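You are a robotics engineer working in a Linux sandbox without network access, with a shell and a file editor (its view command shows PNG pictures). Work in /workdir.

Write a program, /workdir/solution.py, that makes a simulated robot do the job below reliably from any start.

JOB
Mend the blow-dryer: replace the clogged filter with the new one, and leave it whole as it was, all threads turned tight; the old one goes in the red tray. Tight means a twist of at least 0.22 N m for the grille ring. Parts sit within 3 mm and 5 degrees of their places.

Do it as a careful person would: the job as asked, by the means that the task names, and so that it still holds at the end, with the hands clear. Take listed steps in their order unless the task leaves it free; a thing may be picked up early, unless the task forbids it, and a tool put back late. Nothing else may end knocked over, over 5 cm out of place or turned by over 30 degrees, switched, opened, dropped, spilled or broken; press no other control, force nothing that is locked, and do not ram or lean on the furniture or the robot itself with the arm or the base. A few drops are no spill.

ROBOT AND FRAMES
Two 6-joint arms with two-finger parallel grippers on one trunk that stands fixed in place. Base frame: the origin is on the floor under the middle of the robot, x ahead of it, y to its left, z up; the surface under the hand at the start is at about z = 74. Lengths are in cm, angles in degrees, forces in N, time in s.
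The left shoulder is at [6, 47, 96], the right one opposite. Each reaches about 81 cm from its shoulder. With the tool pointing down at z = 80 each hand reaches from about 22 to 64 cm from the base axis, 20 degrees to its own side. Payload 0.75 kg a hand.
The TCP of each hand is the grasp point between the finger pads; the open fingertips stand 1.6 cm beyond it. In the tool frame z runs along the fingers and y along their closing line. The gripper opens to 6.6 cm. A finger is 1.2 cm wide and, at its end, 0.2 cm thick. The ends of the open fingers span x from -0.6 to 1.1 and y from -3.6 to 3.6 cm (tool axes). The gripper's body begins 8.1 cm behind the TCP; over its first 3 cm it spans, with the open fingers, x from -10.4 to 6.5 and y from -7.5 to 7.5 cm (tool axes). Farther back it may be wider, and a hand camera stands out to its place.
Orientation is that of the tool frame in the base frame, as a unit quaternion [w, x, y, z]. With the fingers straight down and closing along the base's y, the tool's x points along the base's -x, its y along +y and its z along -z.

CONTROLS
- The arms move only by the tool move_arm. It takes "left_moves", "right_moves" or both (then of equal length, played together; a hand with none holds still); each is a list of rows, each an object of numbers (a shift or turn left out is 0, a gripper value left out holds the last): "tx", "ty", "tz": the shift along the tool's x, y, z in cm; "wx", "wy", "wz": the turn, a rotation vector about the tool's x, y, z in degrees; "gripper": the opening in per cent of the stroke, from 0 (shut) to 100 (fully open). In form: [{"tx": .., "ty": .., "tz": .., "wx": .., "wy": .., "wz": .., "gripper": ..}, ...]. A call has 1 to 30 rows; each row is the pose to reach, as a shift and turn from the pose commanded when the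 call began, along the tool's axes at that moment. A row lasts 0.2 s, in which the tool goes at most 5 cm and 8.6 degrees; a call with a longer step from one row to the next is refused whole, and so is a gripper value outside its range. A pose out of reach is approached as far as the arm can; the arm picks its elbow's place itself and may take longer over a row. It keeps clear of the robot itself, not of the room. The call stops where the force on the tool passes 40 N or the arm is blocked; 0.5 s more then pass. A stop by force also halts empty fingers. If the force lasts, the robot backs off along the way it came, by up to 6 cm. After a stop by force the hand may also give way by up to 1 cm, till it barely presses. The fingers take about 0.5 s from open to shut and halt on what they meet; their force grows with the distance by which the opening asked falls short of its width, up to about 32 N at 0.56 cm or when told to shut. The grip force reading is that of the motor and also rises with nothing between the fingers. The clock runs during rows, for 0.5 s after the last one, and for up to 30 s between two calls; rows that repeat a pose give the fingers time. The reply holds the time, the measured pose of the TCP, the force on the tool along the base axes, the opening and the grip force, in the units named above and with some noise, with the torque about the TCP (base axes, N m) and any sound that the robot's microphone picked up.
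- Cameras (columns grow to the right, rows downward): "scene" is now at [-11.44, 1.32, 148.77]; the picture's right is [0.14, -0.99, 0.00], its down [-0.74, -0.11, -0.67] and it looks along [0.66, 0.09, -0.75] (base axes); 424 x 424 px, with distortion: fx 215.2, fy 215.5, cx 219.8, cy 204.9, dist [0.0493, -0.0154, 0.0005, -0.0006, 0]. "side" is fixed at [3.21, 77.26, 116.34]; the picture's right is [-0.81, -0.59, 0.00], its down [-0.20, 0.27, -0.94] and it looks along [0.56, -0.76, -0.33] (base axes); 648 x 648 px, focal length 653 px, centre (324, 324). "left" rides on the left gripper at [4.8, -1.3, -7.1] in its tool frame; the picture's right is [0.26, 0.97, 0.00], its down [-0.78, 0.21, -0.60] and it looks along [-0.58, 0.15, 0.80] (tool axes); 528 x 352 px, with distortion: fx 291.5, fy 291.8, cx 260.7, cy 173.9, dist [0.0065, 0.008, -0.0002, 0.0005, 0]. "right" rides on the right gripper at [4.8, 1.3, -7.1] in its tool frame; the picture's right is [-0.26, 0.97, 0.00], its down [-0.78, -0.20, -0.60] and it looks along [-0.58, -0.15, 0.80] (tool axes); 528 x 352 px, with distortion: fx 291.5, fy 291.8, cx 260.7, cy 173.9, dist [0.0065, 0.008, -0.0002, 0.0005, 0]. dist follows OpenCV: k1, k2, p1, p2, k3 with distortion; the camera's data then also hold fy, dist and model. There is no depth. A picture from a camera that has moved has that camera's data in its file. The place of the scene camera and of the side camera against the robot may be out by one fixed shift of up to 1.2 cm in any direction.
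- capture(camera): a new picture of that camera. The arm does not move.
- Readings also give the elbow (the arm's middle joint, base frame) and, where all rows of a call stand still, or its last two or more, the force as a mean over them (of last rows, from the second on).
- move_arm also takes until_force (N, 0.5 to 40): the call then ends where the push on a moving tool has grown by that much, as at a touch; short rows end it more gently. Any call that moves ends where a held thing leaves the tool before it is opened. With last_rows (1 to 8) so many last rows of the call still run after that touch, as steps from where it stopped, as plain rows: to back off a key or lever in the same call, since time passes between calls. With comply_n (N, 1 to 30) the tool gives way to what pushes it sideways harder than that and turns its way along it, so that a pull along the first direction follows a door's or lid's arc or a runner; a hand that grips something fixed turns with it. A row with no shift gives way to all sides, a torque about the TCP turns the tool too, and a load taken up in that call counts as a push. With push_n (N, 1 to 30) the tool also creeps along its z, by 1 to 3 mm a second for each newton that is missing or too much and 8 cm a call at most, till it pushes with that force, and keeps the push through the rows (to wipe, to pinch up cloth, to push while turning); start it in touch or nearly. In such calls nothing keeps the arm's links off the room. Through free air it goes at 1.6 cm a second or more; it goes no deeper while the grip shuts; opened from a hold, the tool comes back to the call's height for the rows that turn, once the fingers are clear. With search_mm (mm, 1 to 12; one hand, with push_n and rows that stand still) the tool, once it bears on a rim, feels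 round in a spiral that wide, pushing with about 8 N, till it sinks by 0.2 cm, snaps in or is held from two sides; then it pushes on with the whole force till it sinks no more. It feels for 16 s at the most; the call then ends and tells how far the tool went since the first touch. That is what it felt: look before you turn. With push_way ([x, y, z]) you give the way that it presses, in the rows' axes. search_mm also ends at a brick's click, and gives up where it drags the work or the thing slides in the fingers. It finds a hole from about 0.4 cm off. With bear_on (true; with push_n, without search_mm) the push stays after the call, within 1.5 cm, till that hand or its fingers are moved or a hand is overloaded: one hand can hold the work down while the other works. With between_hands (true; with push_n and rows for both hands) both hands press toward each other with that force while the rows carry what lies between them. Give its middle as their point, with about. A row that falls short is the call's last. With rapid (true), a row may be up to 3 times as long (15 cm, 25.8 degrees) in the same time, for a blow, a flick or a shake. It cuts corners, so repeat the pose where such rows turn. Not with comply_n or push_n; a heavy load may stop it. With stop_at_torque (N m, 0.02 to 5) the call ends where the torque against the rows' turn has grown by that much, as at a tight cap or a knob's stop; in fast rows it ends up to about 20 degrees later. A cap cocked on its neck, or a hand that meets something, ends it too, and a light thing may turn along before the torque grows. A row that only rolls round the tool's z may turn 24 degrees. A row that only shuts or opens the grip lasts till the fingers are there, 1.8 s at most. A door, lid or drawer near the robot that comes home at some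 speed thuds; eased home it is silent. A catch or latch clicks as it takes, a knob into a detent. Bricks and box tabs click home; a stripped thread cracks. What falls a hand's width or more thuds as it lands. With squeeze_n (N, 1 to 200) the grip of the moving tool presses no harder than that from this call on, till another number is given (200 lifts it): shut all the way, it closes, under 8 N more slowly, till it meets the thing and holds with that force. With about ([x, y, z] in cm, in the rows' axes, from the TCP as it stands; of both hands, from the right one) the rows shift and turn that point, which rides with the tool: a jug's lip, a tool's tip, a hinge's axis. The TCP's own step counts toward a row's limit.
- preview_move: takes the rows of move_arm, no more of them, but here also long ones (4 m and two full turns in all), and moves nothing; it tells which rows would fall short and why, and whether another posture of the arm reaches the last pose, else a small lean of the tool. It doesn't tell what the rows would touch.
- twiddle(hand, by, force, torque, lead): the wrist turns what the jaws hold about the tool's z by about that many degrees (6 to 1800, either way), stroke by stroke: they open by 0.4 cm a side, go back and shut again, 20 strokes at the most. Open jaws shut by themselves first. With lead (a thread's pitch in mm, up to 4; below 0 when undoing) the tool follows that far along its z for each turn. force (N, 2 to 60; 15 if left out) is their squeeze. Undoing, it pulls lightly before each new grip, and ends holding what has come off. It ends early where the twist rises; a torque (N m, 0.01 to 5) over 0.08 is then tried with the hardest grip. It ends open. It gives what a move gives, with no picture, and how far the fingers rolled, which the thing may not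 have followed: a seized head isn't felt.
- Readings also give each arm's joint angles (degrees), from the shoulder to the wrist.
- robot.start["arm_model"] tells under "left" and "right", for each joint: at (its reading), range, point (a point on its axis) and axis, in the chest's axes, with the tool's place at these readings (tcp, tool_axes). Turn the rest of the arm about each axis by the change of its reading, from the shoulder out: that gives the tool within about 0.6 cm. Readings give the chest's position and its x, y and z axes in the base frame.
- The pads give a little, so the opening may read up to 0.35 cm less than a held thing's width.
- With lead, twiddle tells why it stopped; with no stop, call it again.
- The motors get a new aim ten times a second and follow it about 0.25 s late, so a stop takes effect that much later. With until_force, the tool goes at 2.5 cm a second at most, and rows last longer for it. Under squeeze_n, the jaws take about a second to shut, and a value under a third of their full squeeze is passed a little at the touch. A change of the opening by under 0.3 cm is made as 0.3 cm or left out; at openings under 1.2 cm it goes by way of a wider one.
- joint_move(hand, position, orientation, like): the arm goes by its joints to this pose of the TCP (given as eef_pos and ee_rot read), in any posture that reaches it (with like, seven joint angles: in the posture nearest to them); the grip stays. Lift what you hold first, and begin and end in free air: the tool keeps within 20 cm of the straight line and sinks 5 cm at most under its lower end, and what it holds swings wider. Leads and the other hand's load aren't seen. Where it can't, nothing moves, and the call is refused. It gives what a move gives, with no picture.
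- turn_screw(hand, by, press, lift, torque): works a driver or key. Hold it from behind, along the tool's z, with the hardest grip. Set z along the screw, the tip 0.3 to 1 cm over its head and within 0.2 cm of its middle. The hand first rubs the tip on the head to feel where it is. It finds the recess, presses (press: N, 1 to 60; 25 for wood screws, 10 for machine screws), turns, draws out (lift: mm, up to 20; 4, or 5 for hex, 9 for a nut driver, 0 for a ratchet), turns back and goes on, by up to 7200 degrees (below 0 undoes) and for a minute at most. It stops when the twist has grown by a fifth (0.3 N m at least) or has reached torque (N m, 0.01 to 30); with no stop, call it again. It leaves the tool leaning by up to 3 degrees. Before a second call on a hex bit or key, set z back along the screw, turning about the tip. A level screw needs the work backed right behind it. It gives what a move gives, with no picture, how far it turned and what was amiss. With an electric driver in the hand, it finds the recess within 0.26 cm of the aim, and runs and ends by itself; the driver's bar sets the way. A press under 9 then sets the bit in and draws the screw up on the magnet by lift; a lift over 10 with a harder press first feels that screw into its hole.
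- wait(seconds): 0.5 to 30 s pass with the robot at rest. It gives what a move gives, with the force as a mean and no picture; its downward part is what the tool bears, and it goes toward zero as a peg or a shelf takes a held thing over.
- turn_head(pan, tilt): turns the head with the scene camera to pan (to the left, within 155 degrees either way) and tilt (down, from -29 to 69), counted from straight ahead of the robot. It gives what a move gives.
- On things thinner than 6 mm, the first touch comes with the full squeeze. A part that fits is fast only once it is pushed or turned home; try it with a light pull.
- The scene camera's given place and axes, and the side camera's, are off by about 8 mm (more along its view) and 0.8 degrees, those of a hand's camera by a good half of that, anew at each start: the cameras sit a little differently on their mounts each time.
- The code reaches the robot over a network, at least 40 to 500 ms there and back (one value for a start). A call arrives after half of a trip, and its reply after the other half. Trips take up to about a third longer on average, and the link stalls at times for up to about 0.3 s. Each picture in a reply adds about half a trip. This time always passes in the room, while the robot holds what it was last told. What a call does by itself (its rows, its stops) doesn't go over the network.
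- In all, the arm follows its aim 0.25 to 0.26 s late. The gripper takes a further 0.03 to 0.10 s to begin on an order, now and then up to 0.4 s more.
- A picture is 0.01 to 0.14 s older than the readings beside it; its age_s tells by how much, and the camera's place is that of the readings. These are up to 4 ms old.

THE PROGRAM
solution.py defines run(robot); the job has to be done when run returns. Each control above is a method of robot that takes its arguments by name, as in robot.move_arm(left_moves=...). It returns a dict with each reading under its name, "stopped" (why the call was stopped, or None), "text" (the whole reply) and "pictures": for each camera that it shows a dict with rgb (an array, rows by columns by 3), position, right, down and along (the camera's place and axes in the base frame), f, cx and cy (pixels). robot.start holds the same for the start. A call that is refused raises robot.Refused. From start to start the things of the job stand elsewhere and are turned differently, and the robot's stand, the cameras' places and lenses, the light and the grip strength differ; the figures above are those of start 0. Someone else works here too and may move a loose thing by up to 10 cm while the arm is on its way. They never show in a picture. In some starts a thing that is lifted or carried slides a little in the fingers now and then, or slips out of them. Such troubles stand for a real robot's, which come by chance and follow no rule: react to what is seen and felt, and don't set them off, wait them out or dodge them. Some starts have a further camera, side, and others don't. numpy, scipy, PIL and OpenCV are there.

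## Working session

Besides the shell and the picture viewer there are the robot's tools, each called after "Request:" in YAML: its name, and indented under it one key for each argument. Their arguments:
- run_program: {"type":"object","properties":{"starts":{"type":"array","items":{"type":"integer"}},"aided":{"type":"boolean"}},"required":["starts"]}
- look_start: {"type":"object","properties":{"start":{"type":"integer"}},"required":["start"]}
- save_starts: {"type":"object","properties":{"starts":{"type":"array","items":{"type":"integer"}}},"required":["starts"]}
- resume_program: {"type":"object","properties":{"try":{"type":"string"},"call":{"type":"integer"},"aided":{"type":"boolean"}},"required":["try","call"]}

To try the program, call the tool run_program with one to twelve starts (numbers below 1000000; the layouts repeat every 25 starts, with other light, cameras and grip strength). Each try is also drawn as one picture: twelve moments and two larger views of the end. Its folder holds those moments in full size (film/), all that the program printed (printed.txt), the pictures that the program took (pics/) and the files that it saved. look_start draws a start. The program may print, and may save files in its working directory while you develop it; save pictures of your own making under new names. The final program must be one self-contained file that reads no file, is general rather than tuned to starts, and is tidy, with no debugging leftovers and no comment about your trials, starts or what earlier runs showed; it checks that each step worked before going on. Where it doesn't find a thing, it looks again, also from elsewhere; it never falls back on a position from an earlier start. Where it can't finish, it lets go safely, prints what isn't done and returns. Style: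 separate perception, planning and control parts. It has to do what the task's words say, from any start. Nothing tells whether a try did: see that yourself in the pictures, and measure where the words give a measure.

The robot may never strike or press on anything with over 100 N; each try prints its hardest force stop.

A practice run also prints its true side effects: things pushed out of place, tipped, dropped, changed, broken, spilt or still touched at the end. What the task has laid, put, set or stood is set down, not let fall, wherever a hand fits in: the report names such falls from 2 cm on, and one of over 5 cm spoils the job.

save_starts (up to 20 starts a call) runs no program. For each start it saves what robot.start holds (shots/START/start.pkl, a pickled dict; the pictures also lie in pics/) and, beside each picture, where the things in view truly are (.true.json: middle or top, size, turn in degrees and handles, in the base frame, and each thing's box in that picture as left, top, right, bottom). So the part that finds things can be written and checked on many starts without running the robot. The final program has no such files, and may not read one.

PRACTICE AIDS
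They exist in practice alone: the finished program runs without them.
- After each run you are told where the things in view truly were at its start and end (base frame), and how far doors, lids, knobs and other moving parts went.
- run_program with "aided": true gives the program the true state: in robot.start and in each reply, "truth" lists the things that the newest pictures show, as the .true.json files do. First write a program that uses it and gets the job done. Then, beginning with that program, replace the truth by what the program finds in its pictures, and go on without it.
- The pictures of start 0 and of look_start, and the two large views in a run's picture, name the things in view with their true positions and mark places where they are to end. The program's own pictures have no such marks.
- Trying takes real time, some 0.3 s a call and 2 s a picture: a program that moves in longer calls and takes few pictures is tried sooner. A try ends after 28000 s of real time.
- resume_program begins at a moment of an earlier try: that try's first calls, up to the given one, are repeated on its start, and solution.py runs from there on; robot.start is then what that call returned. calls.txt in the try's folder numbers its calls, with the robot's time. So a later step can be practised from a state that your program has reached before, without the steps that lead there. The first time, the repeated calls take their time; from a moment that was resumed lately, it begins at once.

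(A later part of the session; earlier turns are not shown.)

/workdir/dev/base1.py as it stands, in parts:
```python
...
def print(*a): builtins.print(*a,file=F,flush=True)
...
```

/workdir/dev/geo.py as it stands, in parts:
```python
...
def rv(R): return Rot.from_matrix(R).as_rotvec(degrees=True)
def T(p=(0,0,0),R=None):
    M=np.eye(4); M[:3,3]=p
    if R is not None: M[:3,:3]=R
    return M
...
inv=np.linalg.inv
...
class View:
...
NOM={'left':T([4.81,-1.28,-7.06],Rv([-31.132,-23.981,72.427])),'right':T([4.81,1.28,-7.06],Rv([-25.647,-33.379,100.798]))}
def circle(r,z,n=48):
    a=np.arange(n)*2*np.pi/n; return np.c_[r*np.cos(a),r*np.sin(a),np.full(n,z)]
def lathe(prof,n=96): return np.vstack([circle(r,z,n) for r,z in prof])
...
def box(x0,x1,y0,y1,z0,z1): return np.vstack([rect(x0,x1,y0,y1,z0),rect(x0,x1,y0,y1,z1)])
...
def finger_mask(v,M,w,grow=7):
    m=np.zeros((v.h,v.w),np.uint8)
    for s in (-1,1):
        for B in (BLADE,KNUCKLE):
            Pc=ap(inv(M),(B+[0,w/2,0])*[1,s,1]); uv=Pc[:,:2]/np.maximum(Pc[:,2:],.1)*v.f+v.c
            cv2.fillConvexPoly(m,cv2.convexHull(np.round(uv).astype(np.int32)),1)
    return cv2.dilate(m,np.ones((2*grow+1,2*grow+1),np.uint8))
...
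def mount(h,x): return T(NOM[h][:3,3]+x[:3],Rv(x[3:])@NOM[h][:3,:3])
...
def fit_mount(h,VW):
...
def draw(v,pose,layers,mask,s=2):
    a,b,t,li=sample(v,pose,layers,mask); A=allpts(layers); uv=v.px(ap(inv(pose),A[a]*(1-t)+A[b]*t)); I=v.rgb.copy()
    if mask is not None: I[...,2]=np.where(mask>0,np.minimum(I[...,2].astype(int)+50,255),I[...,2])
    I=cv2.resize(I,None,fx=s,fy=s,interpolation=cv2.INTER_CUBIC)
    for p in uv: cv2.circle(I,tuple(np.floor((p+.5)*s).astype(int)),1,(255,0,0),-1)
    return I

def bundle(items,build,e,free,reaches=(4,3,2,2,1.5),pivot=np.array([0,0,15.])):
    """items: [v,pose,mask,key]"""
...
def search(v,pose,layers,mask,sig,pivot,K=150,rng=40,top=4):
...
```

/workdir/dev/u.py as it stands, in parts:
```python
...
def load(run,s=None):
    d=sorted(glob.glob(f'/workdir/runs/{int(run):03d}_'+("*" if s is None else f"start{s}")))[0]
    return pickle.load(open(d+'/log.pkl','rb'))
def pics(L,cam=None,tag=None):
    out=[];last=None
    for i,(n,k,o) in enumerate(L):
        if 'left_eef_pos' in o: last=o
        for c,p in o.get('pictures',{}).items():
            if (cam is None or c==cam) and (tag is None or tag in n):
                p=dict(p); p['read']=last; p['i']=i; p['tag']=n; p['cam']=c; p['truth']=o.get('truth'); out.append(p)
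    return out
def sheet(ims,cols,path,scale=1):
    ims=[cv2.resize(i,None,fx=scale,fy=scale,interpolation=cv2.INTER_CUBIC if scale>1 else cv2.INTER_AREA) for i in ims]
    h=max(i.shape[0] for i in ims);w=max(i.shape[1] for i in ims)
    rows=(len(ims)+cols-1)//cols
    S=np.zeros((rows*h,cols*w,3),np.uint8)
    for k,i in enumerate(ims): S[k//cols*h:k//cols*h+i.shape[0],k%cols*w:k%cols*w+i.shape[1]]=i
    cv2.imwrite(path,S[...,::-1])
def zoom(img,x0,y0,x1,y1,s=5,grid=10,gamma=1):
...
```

```bash
cd /workdir/dev; cat > /tmp/v.py <<'E'
import sys; sys.path.insert(0,'/workdir/dev')
from u import *
S=[pickle.load(open(f'/workdir/shots/{i}/start.pkl','rb')) for i in range(25)]
sheet([s['pictures']['scene']['rgb'][120:320,90:350] for s in S],5,'/workdir/tmp/a.png',1.5)
sheet([S[i]['pictures']['scene']['rgb'] for i in (0,17)],2,'/workdir/tmp/b.png',2)
E
python /tmp/v.py
```

```text
(no output)
```

View /workdir/tmp/a.png

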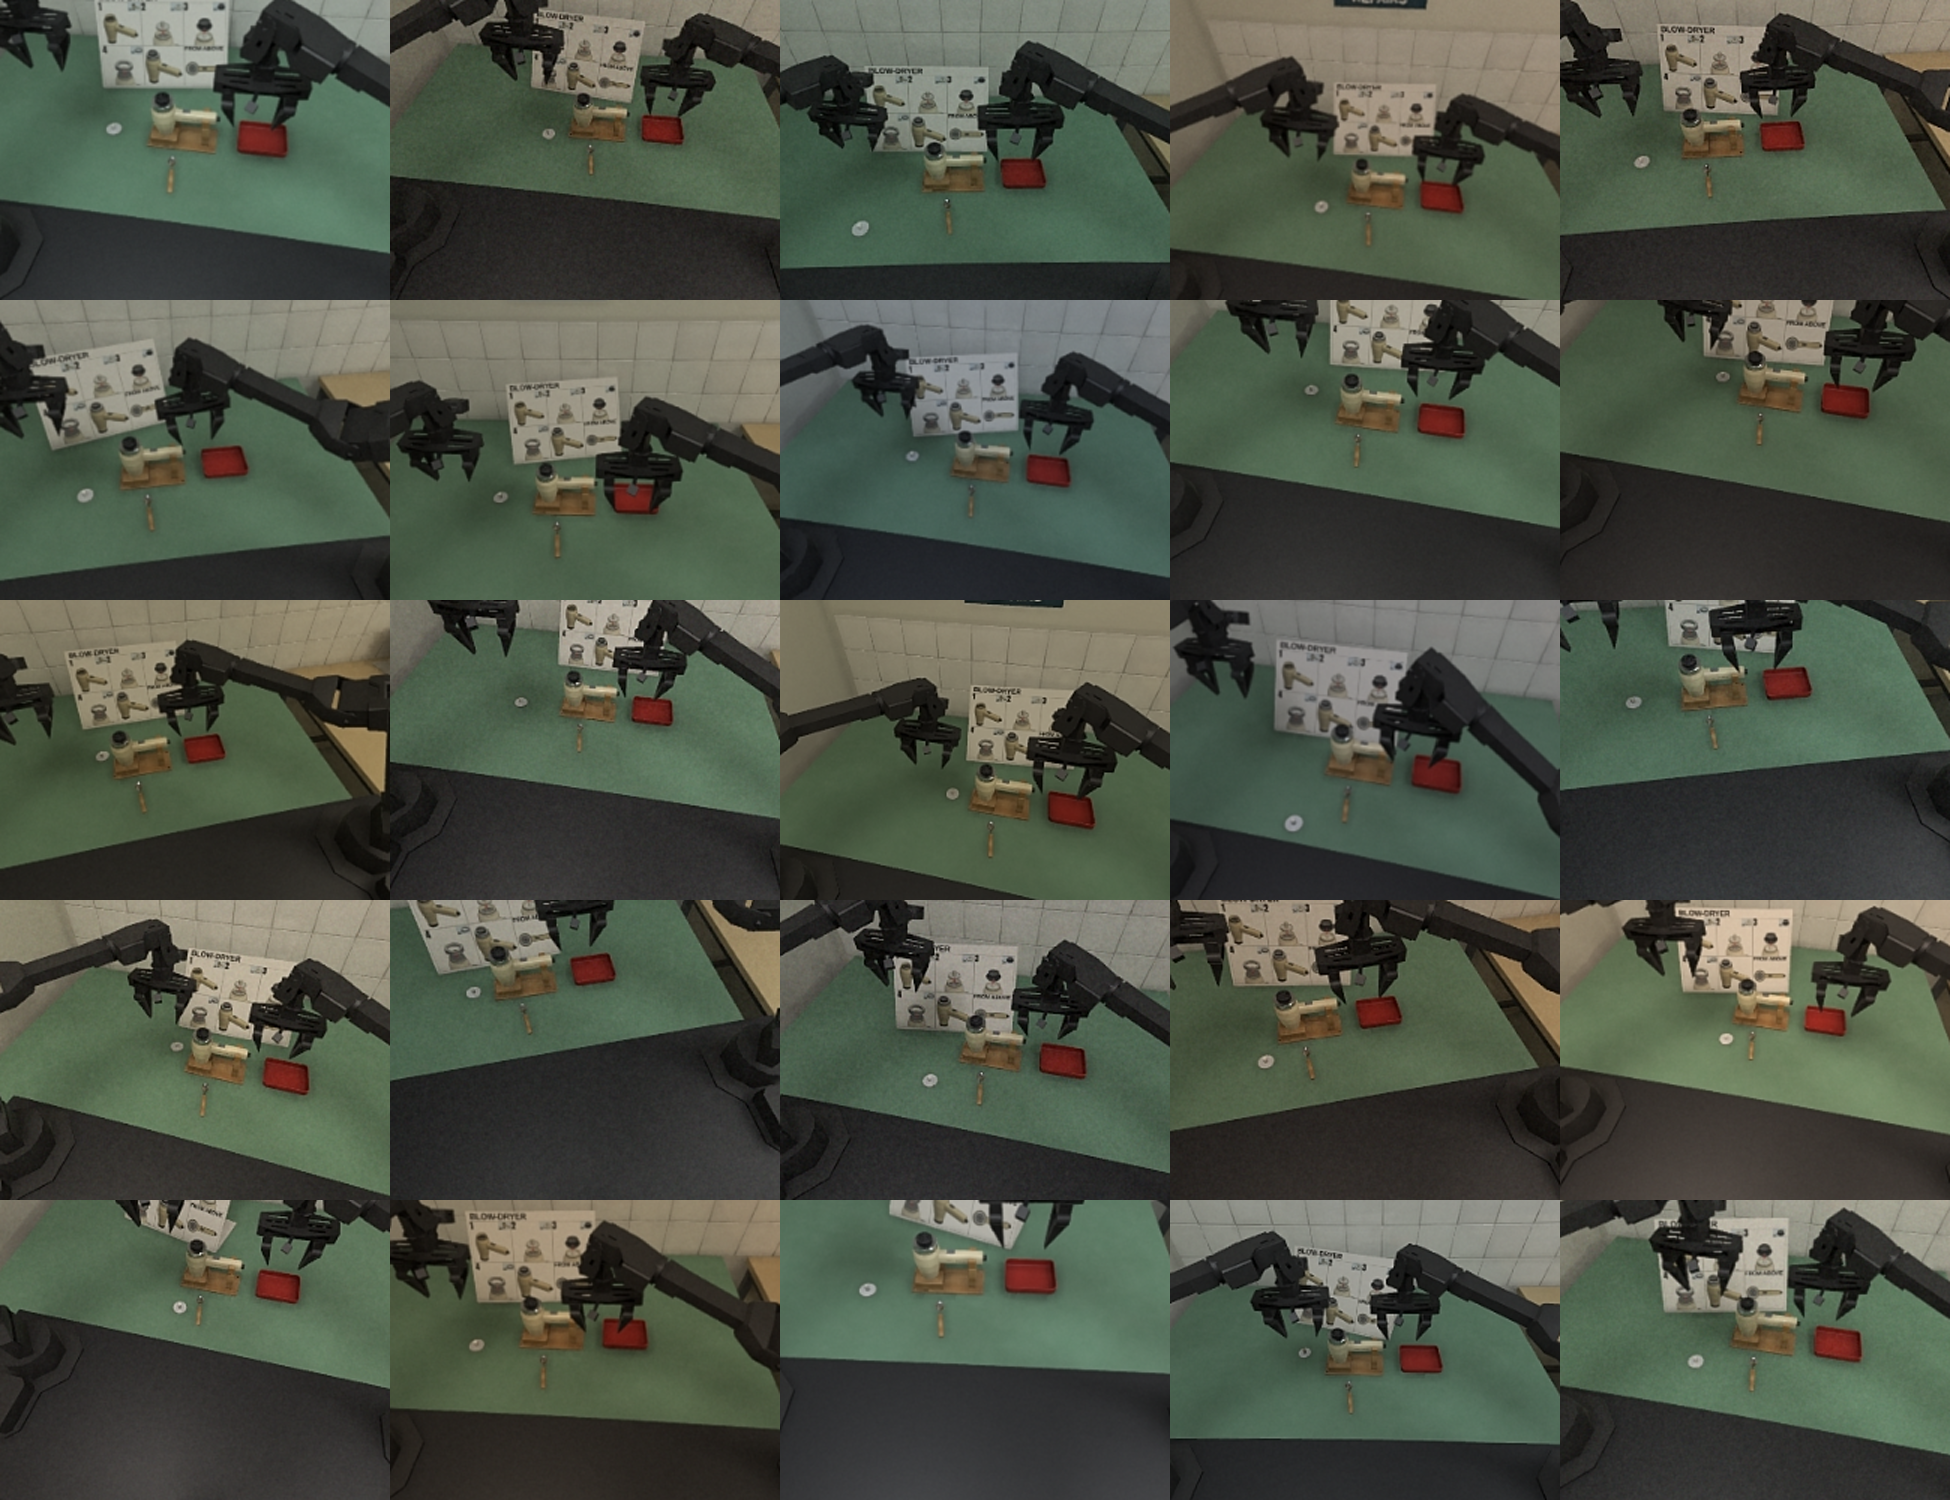

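```bash
cd /workdir/dev; cat > /tmp/v.py <<'E'
import sys; sys.path.insert(0,'/workdir/dev')
from u import *
L=load(6); S=pics(L,'side'); S5=pics(load(5,3),'side')
sheet([zoom(p['rgb'],60,20,520,480,2,0,.6) for p in (S[1],S[2],S5[1],S5[2])],2,'/workdir/tmp/a.png')
E
python /tmp/v.py; ls ../runs/006_start0; tail -5 ../runs/006_start0/calls.txt
```

```text
calls.txt
film
film.png
log.pkl
out.txt
pics
printed.txt
solution.py
147 177.7 s move_arm
148 178.0 s capture
149 179.4 s move_arm
150 179.7 s capture
151 180.2 s capture
```

View /workdir/tmp/a.png

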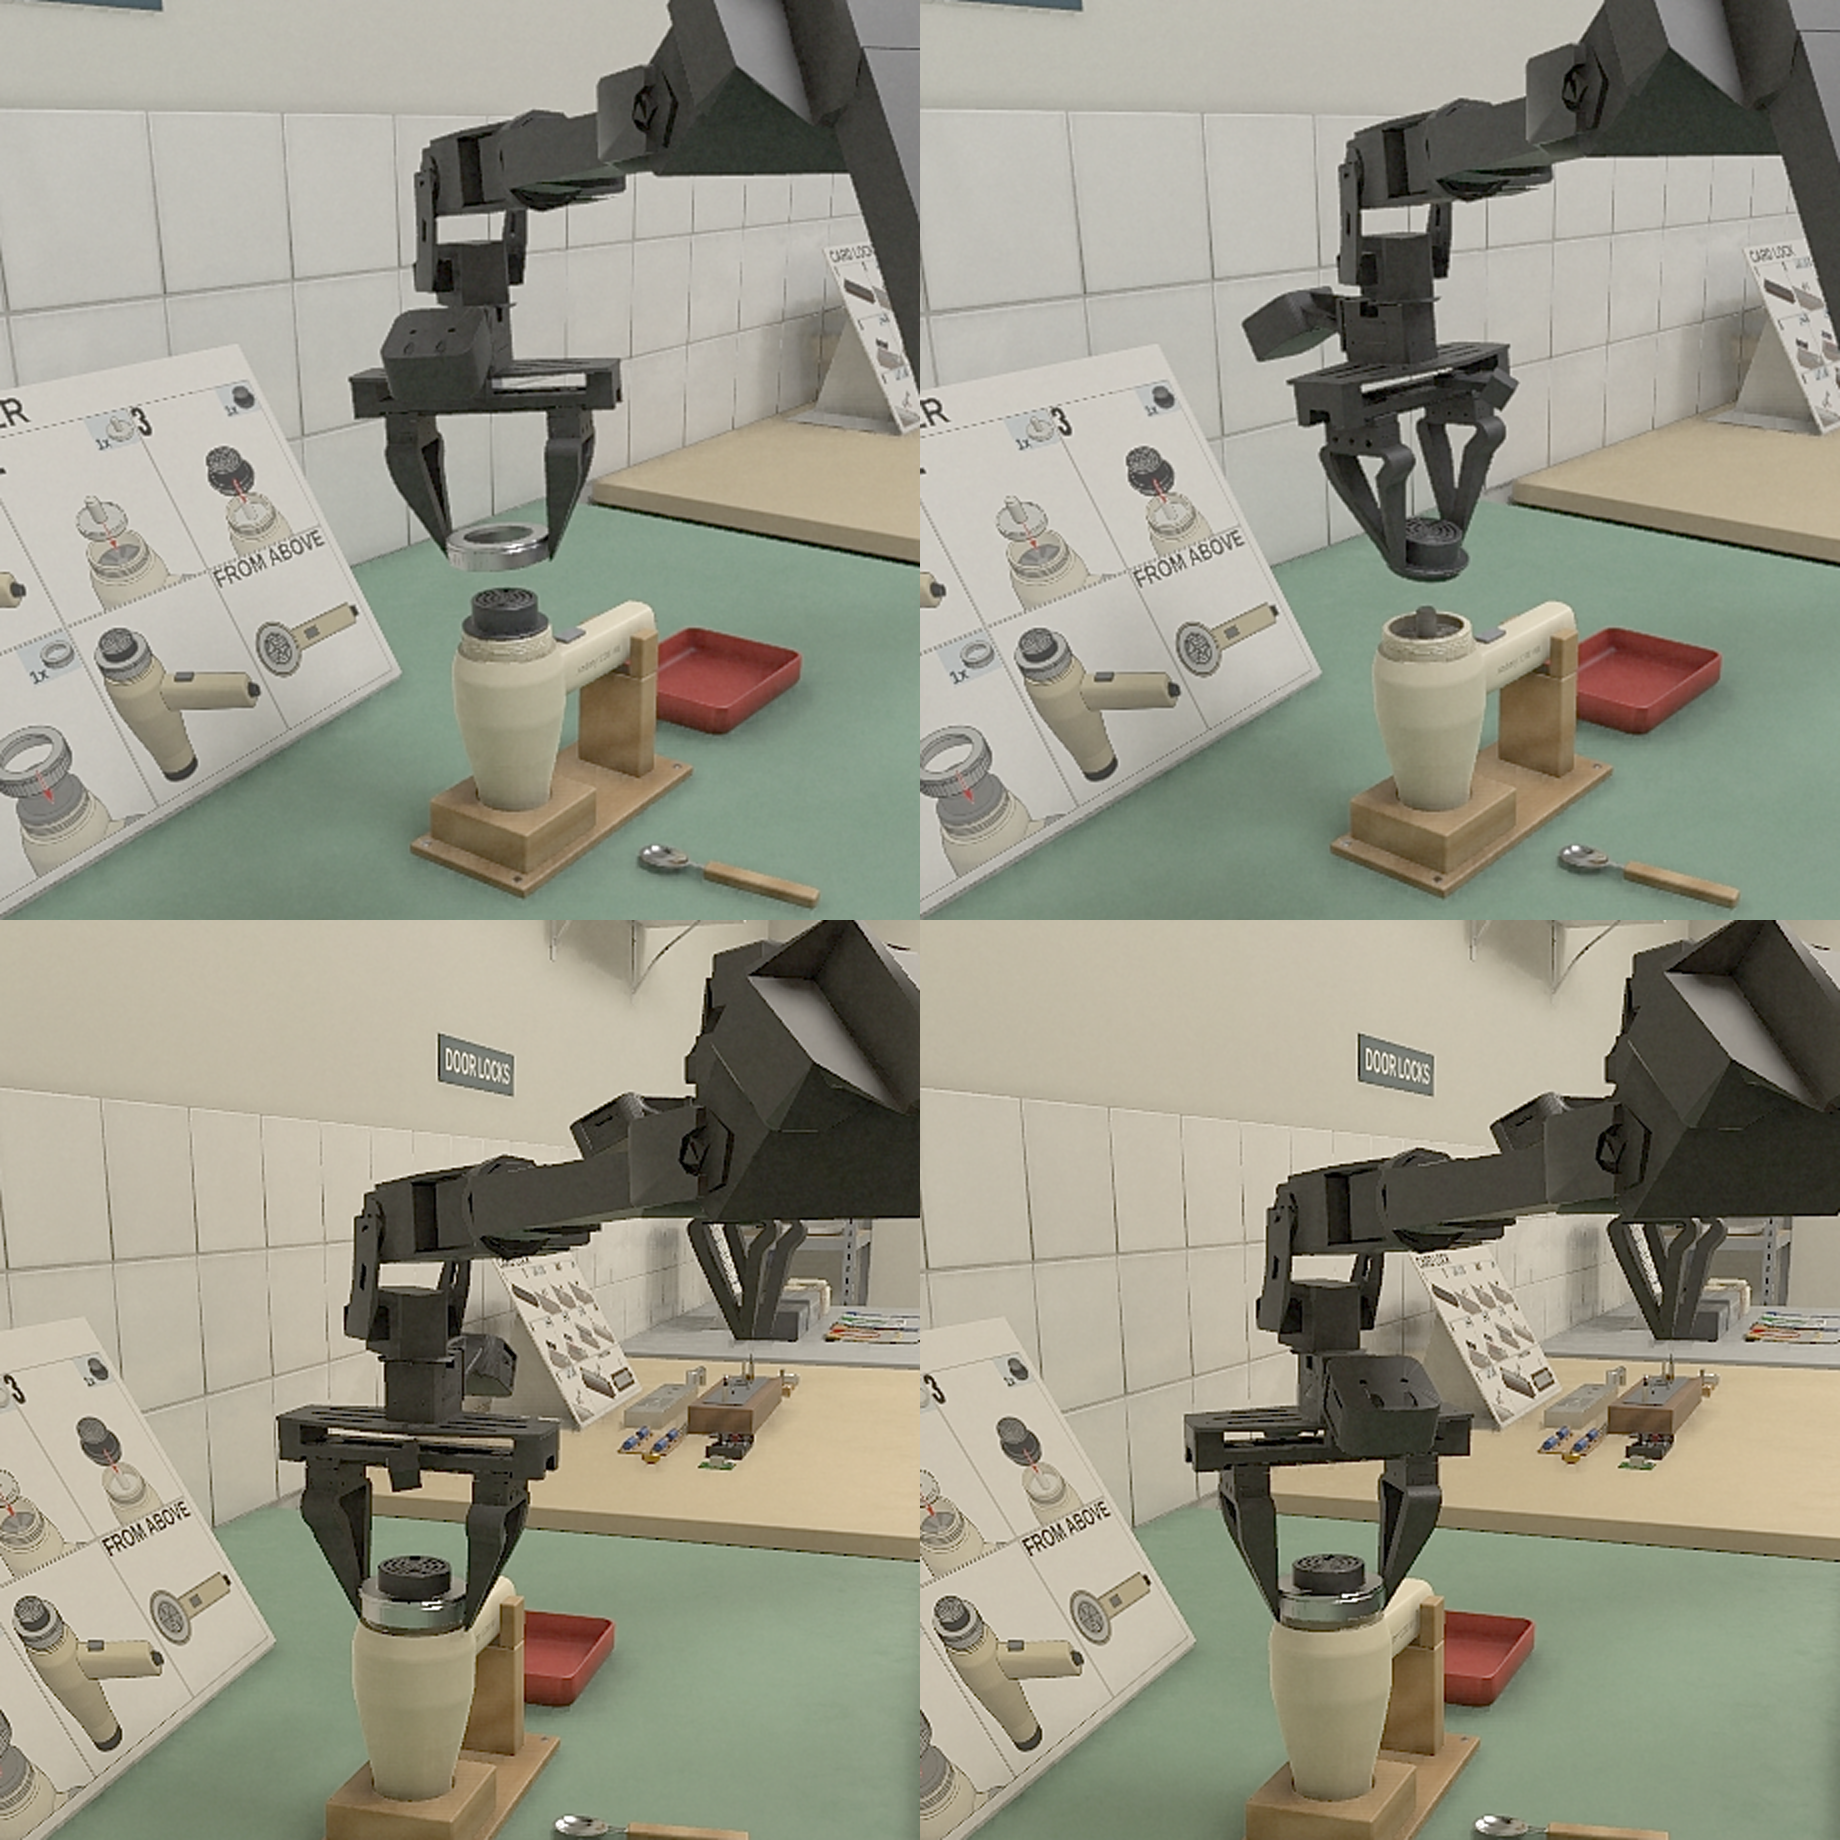

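```bash
cd /workdir/dev; cat > m1.py <<'E'
import sys; sys.path.insert(0,'/workdir/dev')
from u import *; from geo import *
np.set_printoptions(precision=2,suppress=True,linewidth=170)
L=load(6); P=pics(L,'left'); x,sd,r=fit_mount('left',[(View(P[0]),6.59)]); mt=mount('left',x); print(x)
def turned(prof,loops=(),outline=1,n=96):
    return (lathe(prof,n),[np.arange(n)+n*k for k in loops],outline)
E=dict(ro=2.93,ri=2.05,gh=2.0,gf=.85,fs=.55,fd=.6,no=2.6,ni=2.3,hr=3.4,hz=-2.5,sx=.7,sy0=-7.3,sy1=-4.9,sz=-2.4,hx=1.361,hc=-4.46,hh=1.673,hy=-14.3)
def build(e,k):
    ring=lambda z:[turned([(e['ro'],z+1.4),(e['ri'],z+1.4),(3,z+1.3),(3,z)],(0,1),0)]
    grille=lambda z:[turned([(e['gh'],z+2.4),(e['gh'],z+e['gf'])]),turned([(2.6,z+e['gf']),(2.6,z+.6)])]
    filt=lambda z:[turned([(e['fs'],z+2.4),(e['fs'],z+e['fd'])]),turned([(2.2,z+e['fd']),(2.2,z)])]
    if k=='ring': return ring(0)
    if k=='grille': return grille(0)
    if k=='filter': return filt(0)
    hr=.97; c=circle(hr,0,48)+1e-6; sec=np.c_[c[:,0]+np.sign(c[:,0])*(e['hx']-hr),np.zeros(48),e['hc']+c[:,1]+np.sign(c[:,1])*(e['hh']-hr)]
    body=[turned([(3,-1.2),(e['hr'],e['hz']),(e['hr'],-5.3),(2.28,-11)]),(box(-e['sx'],e['sx'],e['sy0'],e['sy1'],e['hc']+e['hh'],e['sz']),[],1),(np.vstack([sec+[0,-2.,0],sec+[0,e['hy'],0]]),[],1)]
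    if k=='neck': return [turned([(e['no'],0),(e['ni'],0),(e['no'],-1.2)],(0,1),0)]+body
    if k=='dgrille': return grille(-.6)+body
items=[]
for i,k,n in [(14,'ring','grille ring'),(15,'ring','grille ring'),(13,'ring','grille ring'),(11,'ring','grille ring'),(23,'grille','black grille'),(24,'grille','black grille'),(25,'grille','black grille'),(34,'filter','clogged filter'),(35,'filter','clogged filter'),(24,'filter','new filter'),(16,'dgrille',0),(17,'dgrille',0),(18,'dgrille',0),(26,'neck',0),(28,'neck',0),(36,'neck',0),(37,'neck',0),(38,'neck',0)]:
    p=P[i]; v=View(p); t={t['name']:t for t in p['truth']}
    O=T(np.array(t[n]['centre'])-[0,0,t[n]['size'][2]/2]) if n else T([48.45,20.25,88.8])
    mask=finger_mask(v,mt,p['read']['left_gripper_width']); pose=inv(O)@v.pose@inv(NOM['left'])@mt
    pose,sd,q=search(v,pose,build(E,k),mask,np.array([.5,.5,.5,2.5,2.5,1e-3 if n else 2.5]),np.zeros(3)); print(i,k,q,sd)
    items.append([v,pose,mask,k])
bundle(items,build,E,[k for k in E if k not in('ro','hr')],pivot=np.zeros(3))
for v,pose,mask,k in items:
    tool=v.pose@inv(NOM['left']); tt=pose@inv(mt); print(k,tool[:3,3]-tt[:3,3],rv(tt[:3,:3]@tool[:3,:3].T))
sheet([draw(v,pose,build(E,k),mask)[0:480 if k!='filter' or j!=9 else None,320:760][-480:] for j,(v,pose,mask,k) in enumerate(items) if j in (0,2,3,4,5,7,9,12,14,15,17,10)],4,'/workdir/tmp/a.png')
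E
python m1.py
```

```text
[ 0.4  -0.52 -0.46 -0.15 -0.08  0.42]
14 ring 0.8108108108108109 [0.02 0.01 0.02 0.44 0.45 0.  ]
15 ring 0.8657718120805369 [0.03 0.02 0.04 0.79 0.8  0.  ]
13 ring 0.8115183246073299 [0.01 0.01 0.02 0.27 0.32 0.  ]
11 ring 0.9838709677419355 [0.01 0.01 0.02 0.22 0.27 0.  ]
23 grille 0.8872180451127819 [0.02 0.01 0.01 0.51 0.66 0.  ]
24 grille 0.8671875 [0.03 0.02 0.02 0.66 1.13 0.  ]
25 grille 0.7788461538461539 [0.04 0.02 0.05 1.   1.59 0.  ]
34 filter 0.6419753086419753 [0.02 0.02 0.05 0.6  0.68 0.  ]
35 filter 0.6623376623376623 [0.03 0.02 0.08 0.74 0.82 0.  ]
24 filter 0.72 [0.2  0.08 0.11 0.78 0.86 0.  ]
16 dgrille 0.9015151515151515 [0.01 0.01 0.03 0.12 0.14 0.08]
17 dgrille 0.8983050847457628 [0.01 0.01 0.02 0.12 0.11 0.08]
18 dgrille 0.9003115264797508 [0.01 0.   0.01 0.09 0.09 0.07]
26 neck 0.8494983277591973 [0.01 0.01 0.02 0.13 0.15 0.08]
28 neck 0.9186746987951807 [0.   0.01 0.01 0.1  0.08 0.07]
36 neck 0.8770053475935828 [0.02 0.01 0.03 0.15 0.21 0.15]
37 neck 0.8398692810457516 [0.01 0.01 0.02 0.17 0.15 0.09]
38 neck 0.86 [0.01 0.01 0.01 0.14 0.11 0.08]
4 0.21616730162796494
3 0.19993550323951928
2 0.16923970876876246
2 0.16201774257518187
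1.5 0.14935562799440502
{'ro': 2.93, 'ri': 2.053, 'gh': 1.996, 'gf': 0.956, 'fs': 0.605, 'fd': 0.613, 'no': 2.657, 'ni': 2.293, 'hr': 3.4, 'hz': -2.47, 'sx': 0.578, 'sy0': -7.126, 'sy1': -4.989, 'sz': -1.903, 'hx': 1.36, 'hc': -4.498, 'hh': 1.671, 'hy': -14.358}
{'ri': 0.003, 'gh': 0.005, 'gf': 0.021, 'fs': 0.014, 'fd': 0.068, 'no': 0.007, 'ni': 0.006, 'hz': 0.028, 'sx': 0.008, 'sy0': 0.016, 'sy1': 0.015, 'sz': 0.028, 'hx': 0.01, 'hc': 0.032, 'hh': 0.036, 'hy': 0.037}
ring [38.27 42.01 74.06] [-1.54  0.06 -0.15]
ring [38.27 42.05 74.05] [-1.77  0.27 -1.52]
ring [38.29 42.   73.99] [-1.08 -0.21  1.12]
ring [38.27 42.03 92.44] [-0.7  -1.92  0.36]
grille [36.21 32.27 73.83] [ 0.24 -1.32 -1.01]
grille [36.38 32.3  73.85] [-1.   -2.08  1.06]
grille [36.53 32.38 73.86] [-1.1  -1.87  0.49]
filter [29.3  25.24 73.04] [ 0.53 -0.33 -0.08]
filter [29.4  25.11 72.72] [-1.43 -0.44  0.3 ]
filter [49.84 36.92 75.49] [ 1.21 -6.55  0.04]
dgrille [48.69 20.45 88.63] [-0.18 -1.12 -0.53]
dgrille [48.6  20.35 88.63] [ 0.04 -1.1  -0.2 ]
dgrille [48.55 20.27 88.64] [-0.05 -1.07 -0.16]
neck [48.66 20.35 88.65] [-0.63 -1.04 -0.57]
neck [48.49 20.19 88.67] [-0.66 -1.03 -0.32]
neck [48.72 20.47 88.84] [-0.6  -0.88 -0.6 ]
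neck [48.62 20.29 88.66] [-0.77 -0.89 -0.62]
neck [48.55 20.22 88.69] [-0.7  -0.84 -0.44]
```

View /workdir/tmp/a.png

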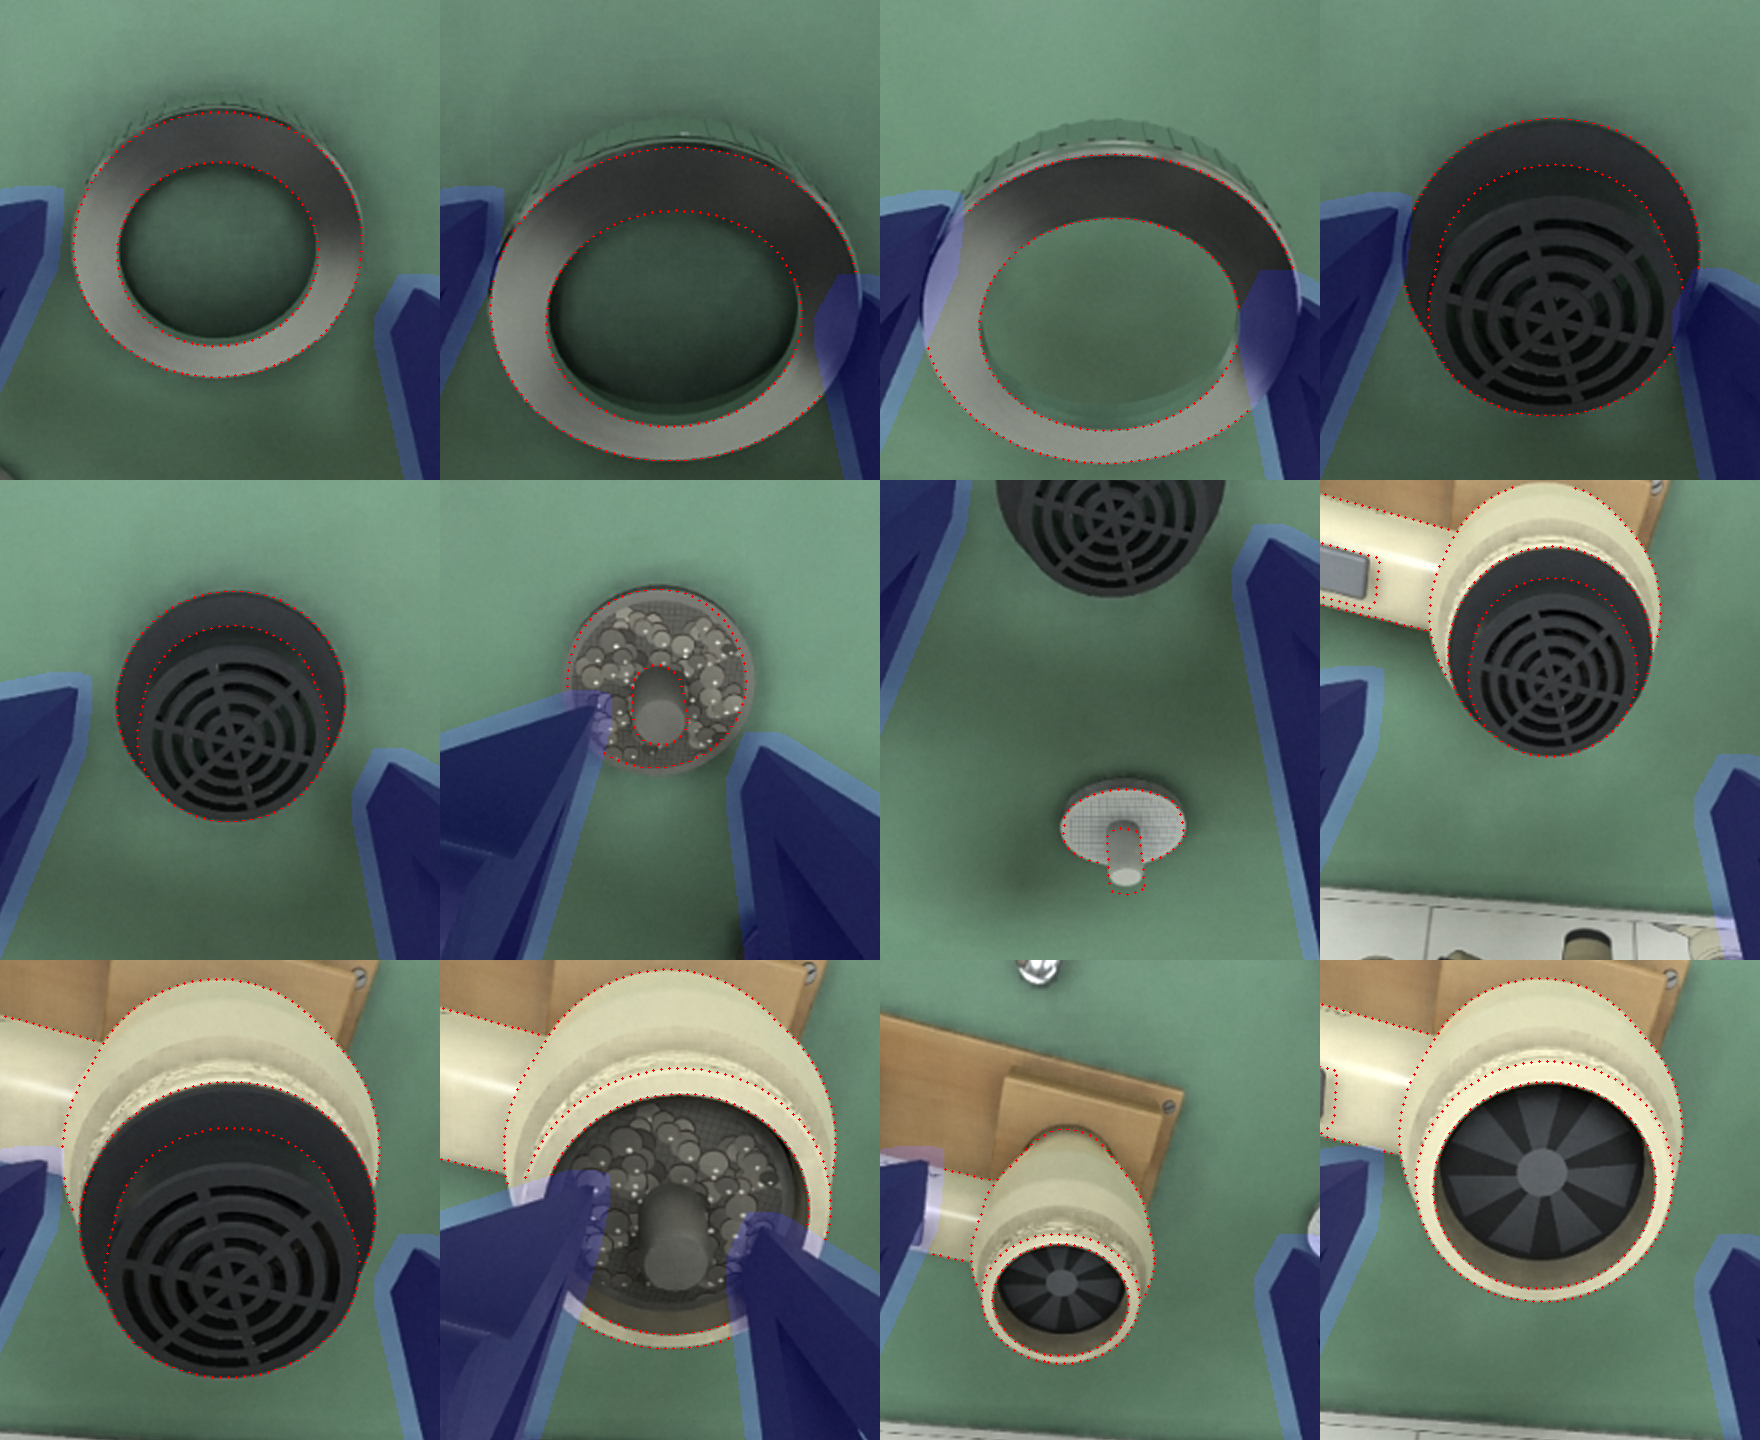

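```bash
cd /workdir/dev; cat > /tmp/v.py <<'E'
import sys; sys.path.insert(0,'/workdir/dev')
from u import *
P=pics(load(6),'left'); Q=pics(load(5,3),'left'); R=pics(load(5,9),'left')
S=[pickle.load(open(f'/workdir/shots/{i}/start.pkl','rb'))['pictures']['left'] for i in (7,10,13)]
ims=[]
for p in (P[34],P[24],Q[3],R[3],Q[1],S[0],S[1],S[2]):
    I=p['rgb'].astype(float); g=I[...,1]-(I[...,0]+I[...,2])/2
    ims+=[p['rgb'],np.dstack([np.clip(g*5+50,0,255).astype(np.uint8)]*3)]
sheet(ims,4,'/workdir/tmp/a.png',.95)
E
python /tmp/v.py
```

```text
(no output)
```

View /workdir/tmp/a.png

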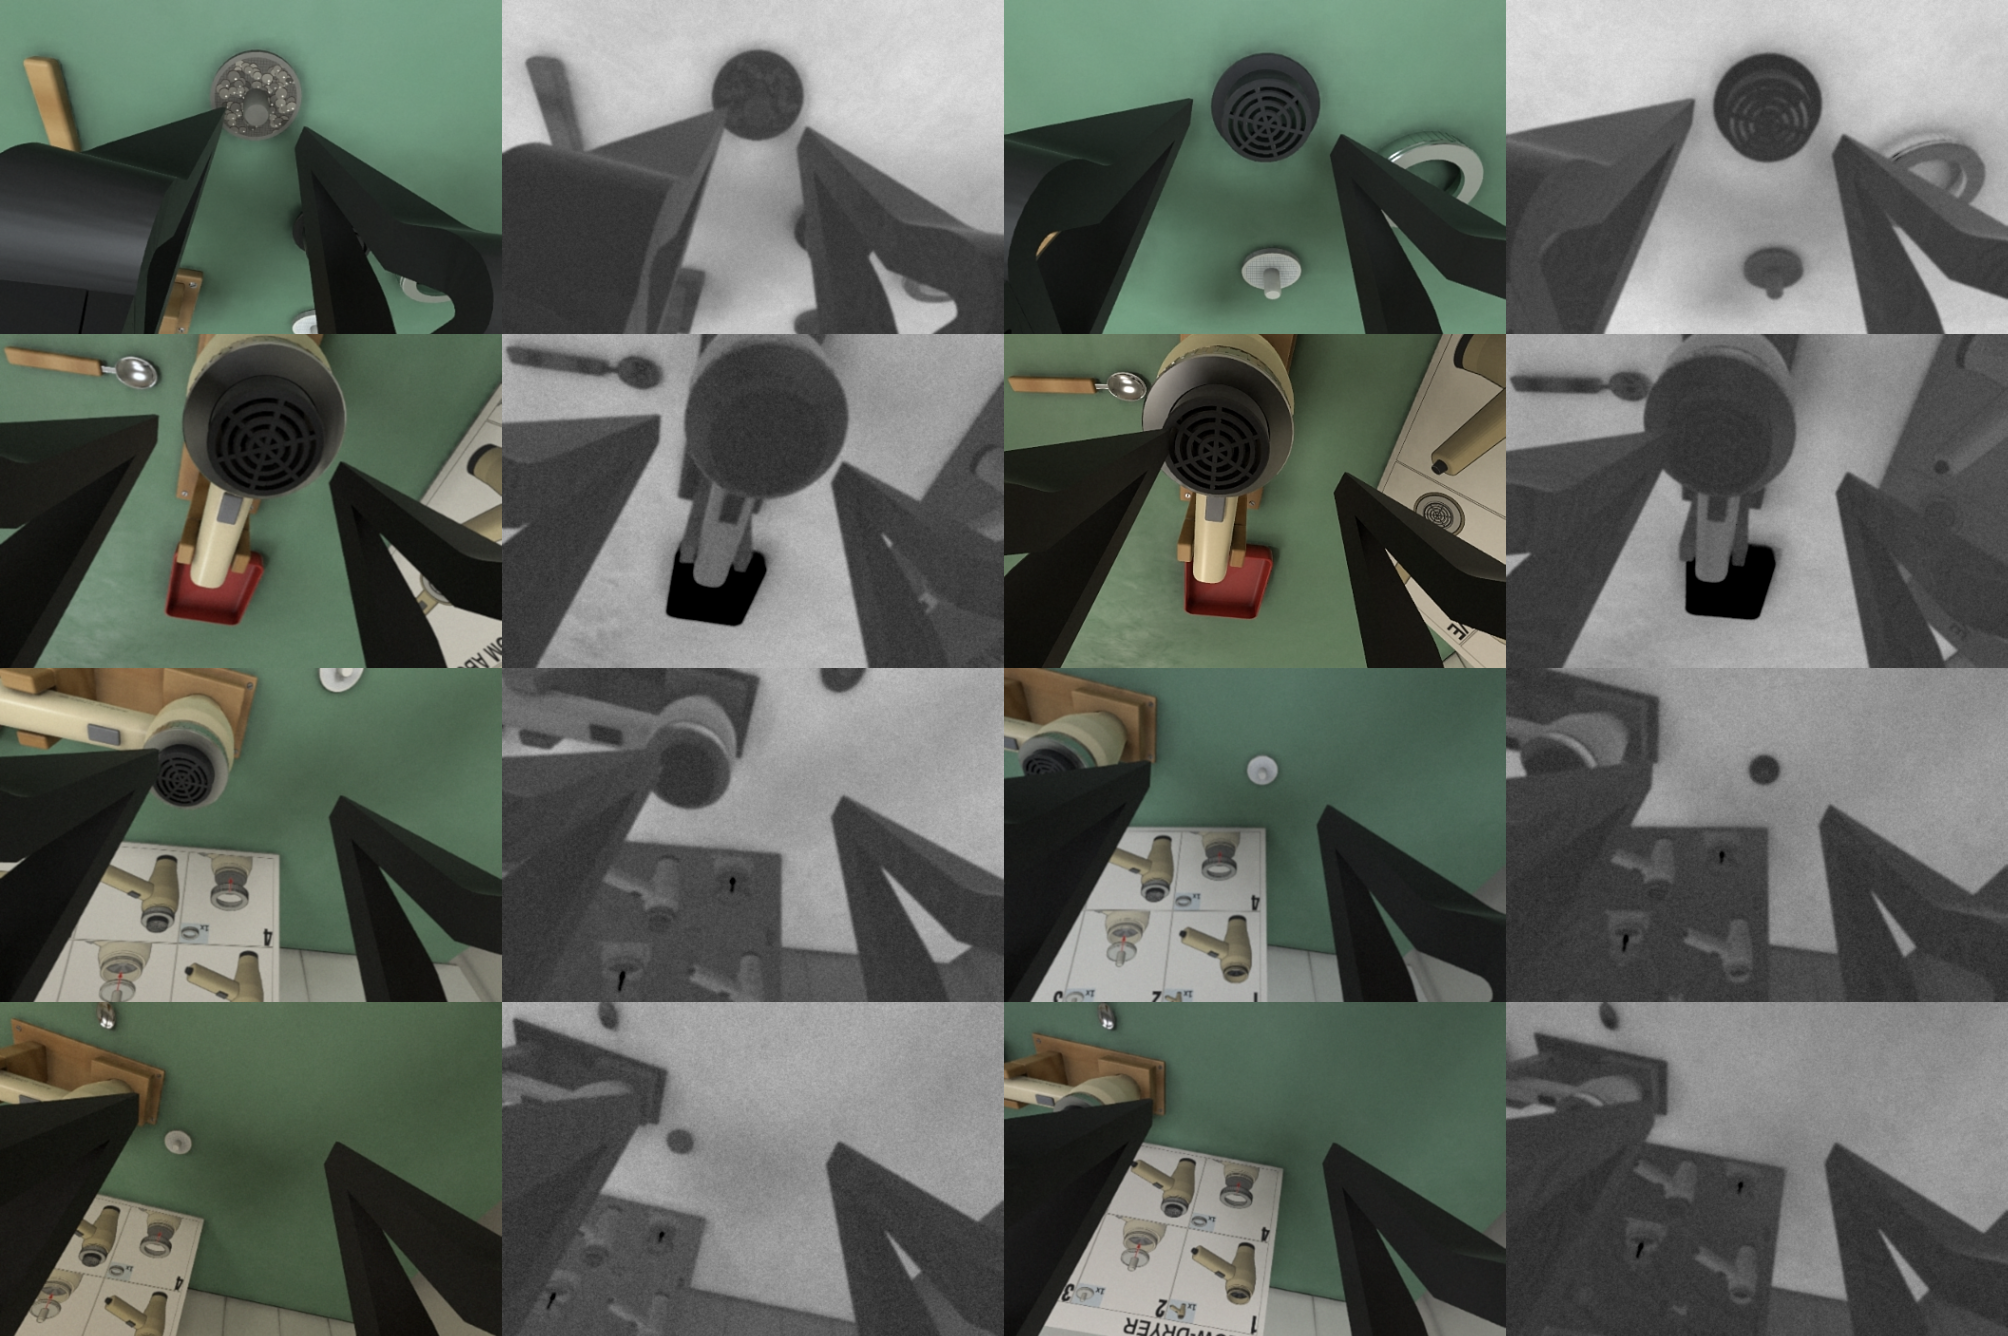

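```bash
cd /workdir; head -22 runs/006_start0/calls.txt; head -12 runs/006_start0/out.txt | cut -c1-220; cat > solution.py <<'E'
def run(robot):
    print(list(robot.start.keys()))
    def say(t,o): print(t,o['left_joint angles'][6],o['left_wrist_torque'],o['left_gripper_width'],o['left_grasp_force'],o['stopped'],[(t['name'][:2],t['centre'][2],t['yaw']) for t in o.get('truth',[]) if t['name'] in('grille ring','cream dryer housing')],{k:v for k,v in o.items() if 'sound' in k or 'hear' in k})
    say('s',robot.move_arm(left_moves=[{}]))
    o=robot.move_arm(left_moves=[{'wz':5*i} for i in range(1,29)],stop_at_torque=.12); say('stop',o); print(o['text'][:600])
    say('hold',robot.move_arm(left_moves=[{}]))
    for i in range(18): say(i,robot.move_arm(left_moves=[{'wz':1.5}]))
E
```

```text
1 2.4 s move_arm
2 2.7 s capture
3 4.5 s move_arm
4 7.0 s move_arm
5 8.3 s move_arm
6 9.3 s move_arm
7 10.5 s move_arm
8 10.9 s capture
9 12.8 s move_arm
10 13.9 s move_arm
11 15.0 s move_arm
12 16.8 s move_arm
13 18.2 s move_arm
14 19.7 s move_arm
15 21.1 s move_arm
16 22.5 s move_arm
17 24.1 s move_arm
18 25.1 s move_arm
19 26.3 s move_arm
20 27.3 s move_arm
21 27.6 s capture
22 28.8 s move_arm
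look [43.02 20.85 98.46] [0.11 0.05 0.1 ] [-1.69  1.32 -1.71] 0.91
look [48.05 19.89 91.32] [-0.16  0.07  0.08] [-1.38  0.55 -1.46] 0.75
down 15.0 [48.19 20.02 89.57] [ -0.04   0.03 174.84] q6 -150.2 w 6.59 0.1 F [-4.3, 2.3, -0.5] [-0.07, -0.13, 0.02] [('bl', 48.1, 20.0, 89.1, -90.0, 0), ('gr', 48.1, 20.0, 88.4, -90.0, 0)]
grip 16.8 [48.21 19.97 89.68] [  0.08   0.18 174.88] q6 -150.2 w 5.89 32.2 F [-5.0, 1.9, 0.8] [-0.04, -0.12, 0.0] [('bl', 48.1, 20.0, 89.2, -90.0, 0), ('gr', 48.1, 20.0, 88.5, -90.0, 0)]
turn 18.2 [48.21 20.13 89.74] [  -0.22    0.27 -125.84] q6 -91.0 w 5.89 31.4 F [-4.6, 3.7, 7.1] [0.07, 0.11, -0.03] [('bl', 48.2, 19.9, 89.2, -90.0, 0), ('gr', 48.2, 19.9, 88.6, -31.0, 0)]
turn 19.7 [48.13 20.08 89.79] [ -0.06   0.32 -65.69] q6 -30.8 w 5.89 32.6 F [-6.4, 3.6, 12.1] [-0.09, 0.01, -0.04] [('bl', 48.3, 19.8, 89.3, -90.0, 1), ('gr', 48.3, 19.8, 88.6, 30.0, 1)]
turn 21.1 [48.07 19.91 89.8 ] [ 0.12  0.19 -6.  ] q6 29.1 w 5.87 31.8 F [-4.7, 2.9, 2.3] [0.22, 0.0, -0.06] [('bl', 48.4, 19.8, 89.3, -90.0, 2), ('gr', 48.4, 19.8, 88.7, 90.0, 2)]
turn 22.5 [48.14 19.8  89.83] [-0.04  0.01 54.06] q6 89.2 w 5.89 31.7 F [-4.2, 2.5, 1.9] [0.06, 0.01, -0.02] [('bl', 48.4, 19.9, 89.3, -90.0, 1), ('gr', 48.4, 19.9, 88.8, 151.0, 1)]
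turn 24.1 [48.29 19.79 89.91] [ -0.35  -0.01 114.23] q6 149.3 w 5.87 31.4 F [0.2, -0.5, 5.7] [0.06, 0.14, -0.05] [('bl', 48.4, 19.9, 89.4, -90.0, 1), ('gr', 48.3, 19.9, 88.8, -149.0, 1)]
lift 25.1 [48.27 19.8  89.95] [ -0.08   0.07 114.42] q6 149.5 w 5.87 31.7 F [-3.4, 2.5, -3.6] [-0.06, -0.26, -0.07] [('bl', 48.4, 19.9, 89.4, -90.0, 1), ('gr', 48.3, 19.9, 88.8, -148.0, 1)]
lift 26.3 [48.23 19.89 89.95] [  0.25  -0.07 114.41] q6 149.5 w 5.87 31.6 F [-2.2, 0.5, -7.7] [-0.05, -0.43, -0.06] [('bl', 48.3, 20.0, 89.4, -90.0, 1), ('gr', 48.3, 20.0, 88.8, -148.0, 1)]
lift 27.3 [48.16 20.07 90.07] [  0.99  -0.2  114.52] q6 149.5 w 5.86 30.5 F [-3.9, 3.1, -6.7] [0.0, -0.35, -0.03] [('bl', 48.2, 20.2, 89.5, -90.0, 1), ('gr', 48.2, 20.2, 89.0, -148.0, 1)]
```

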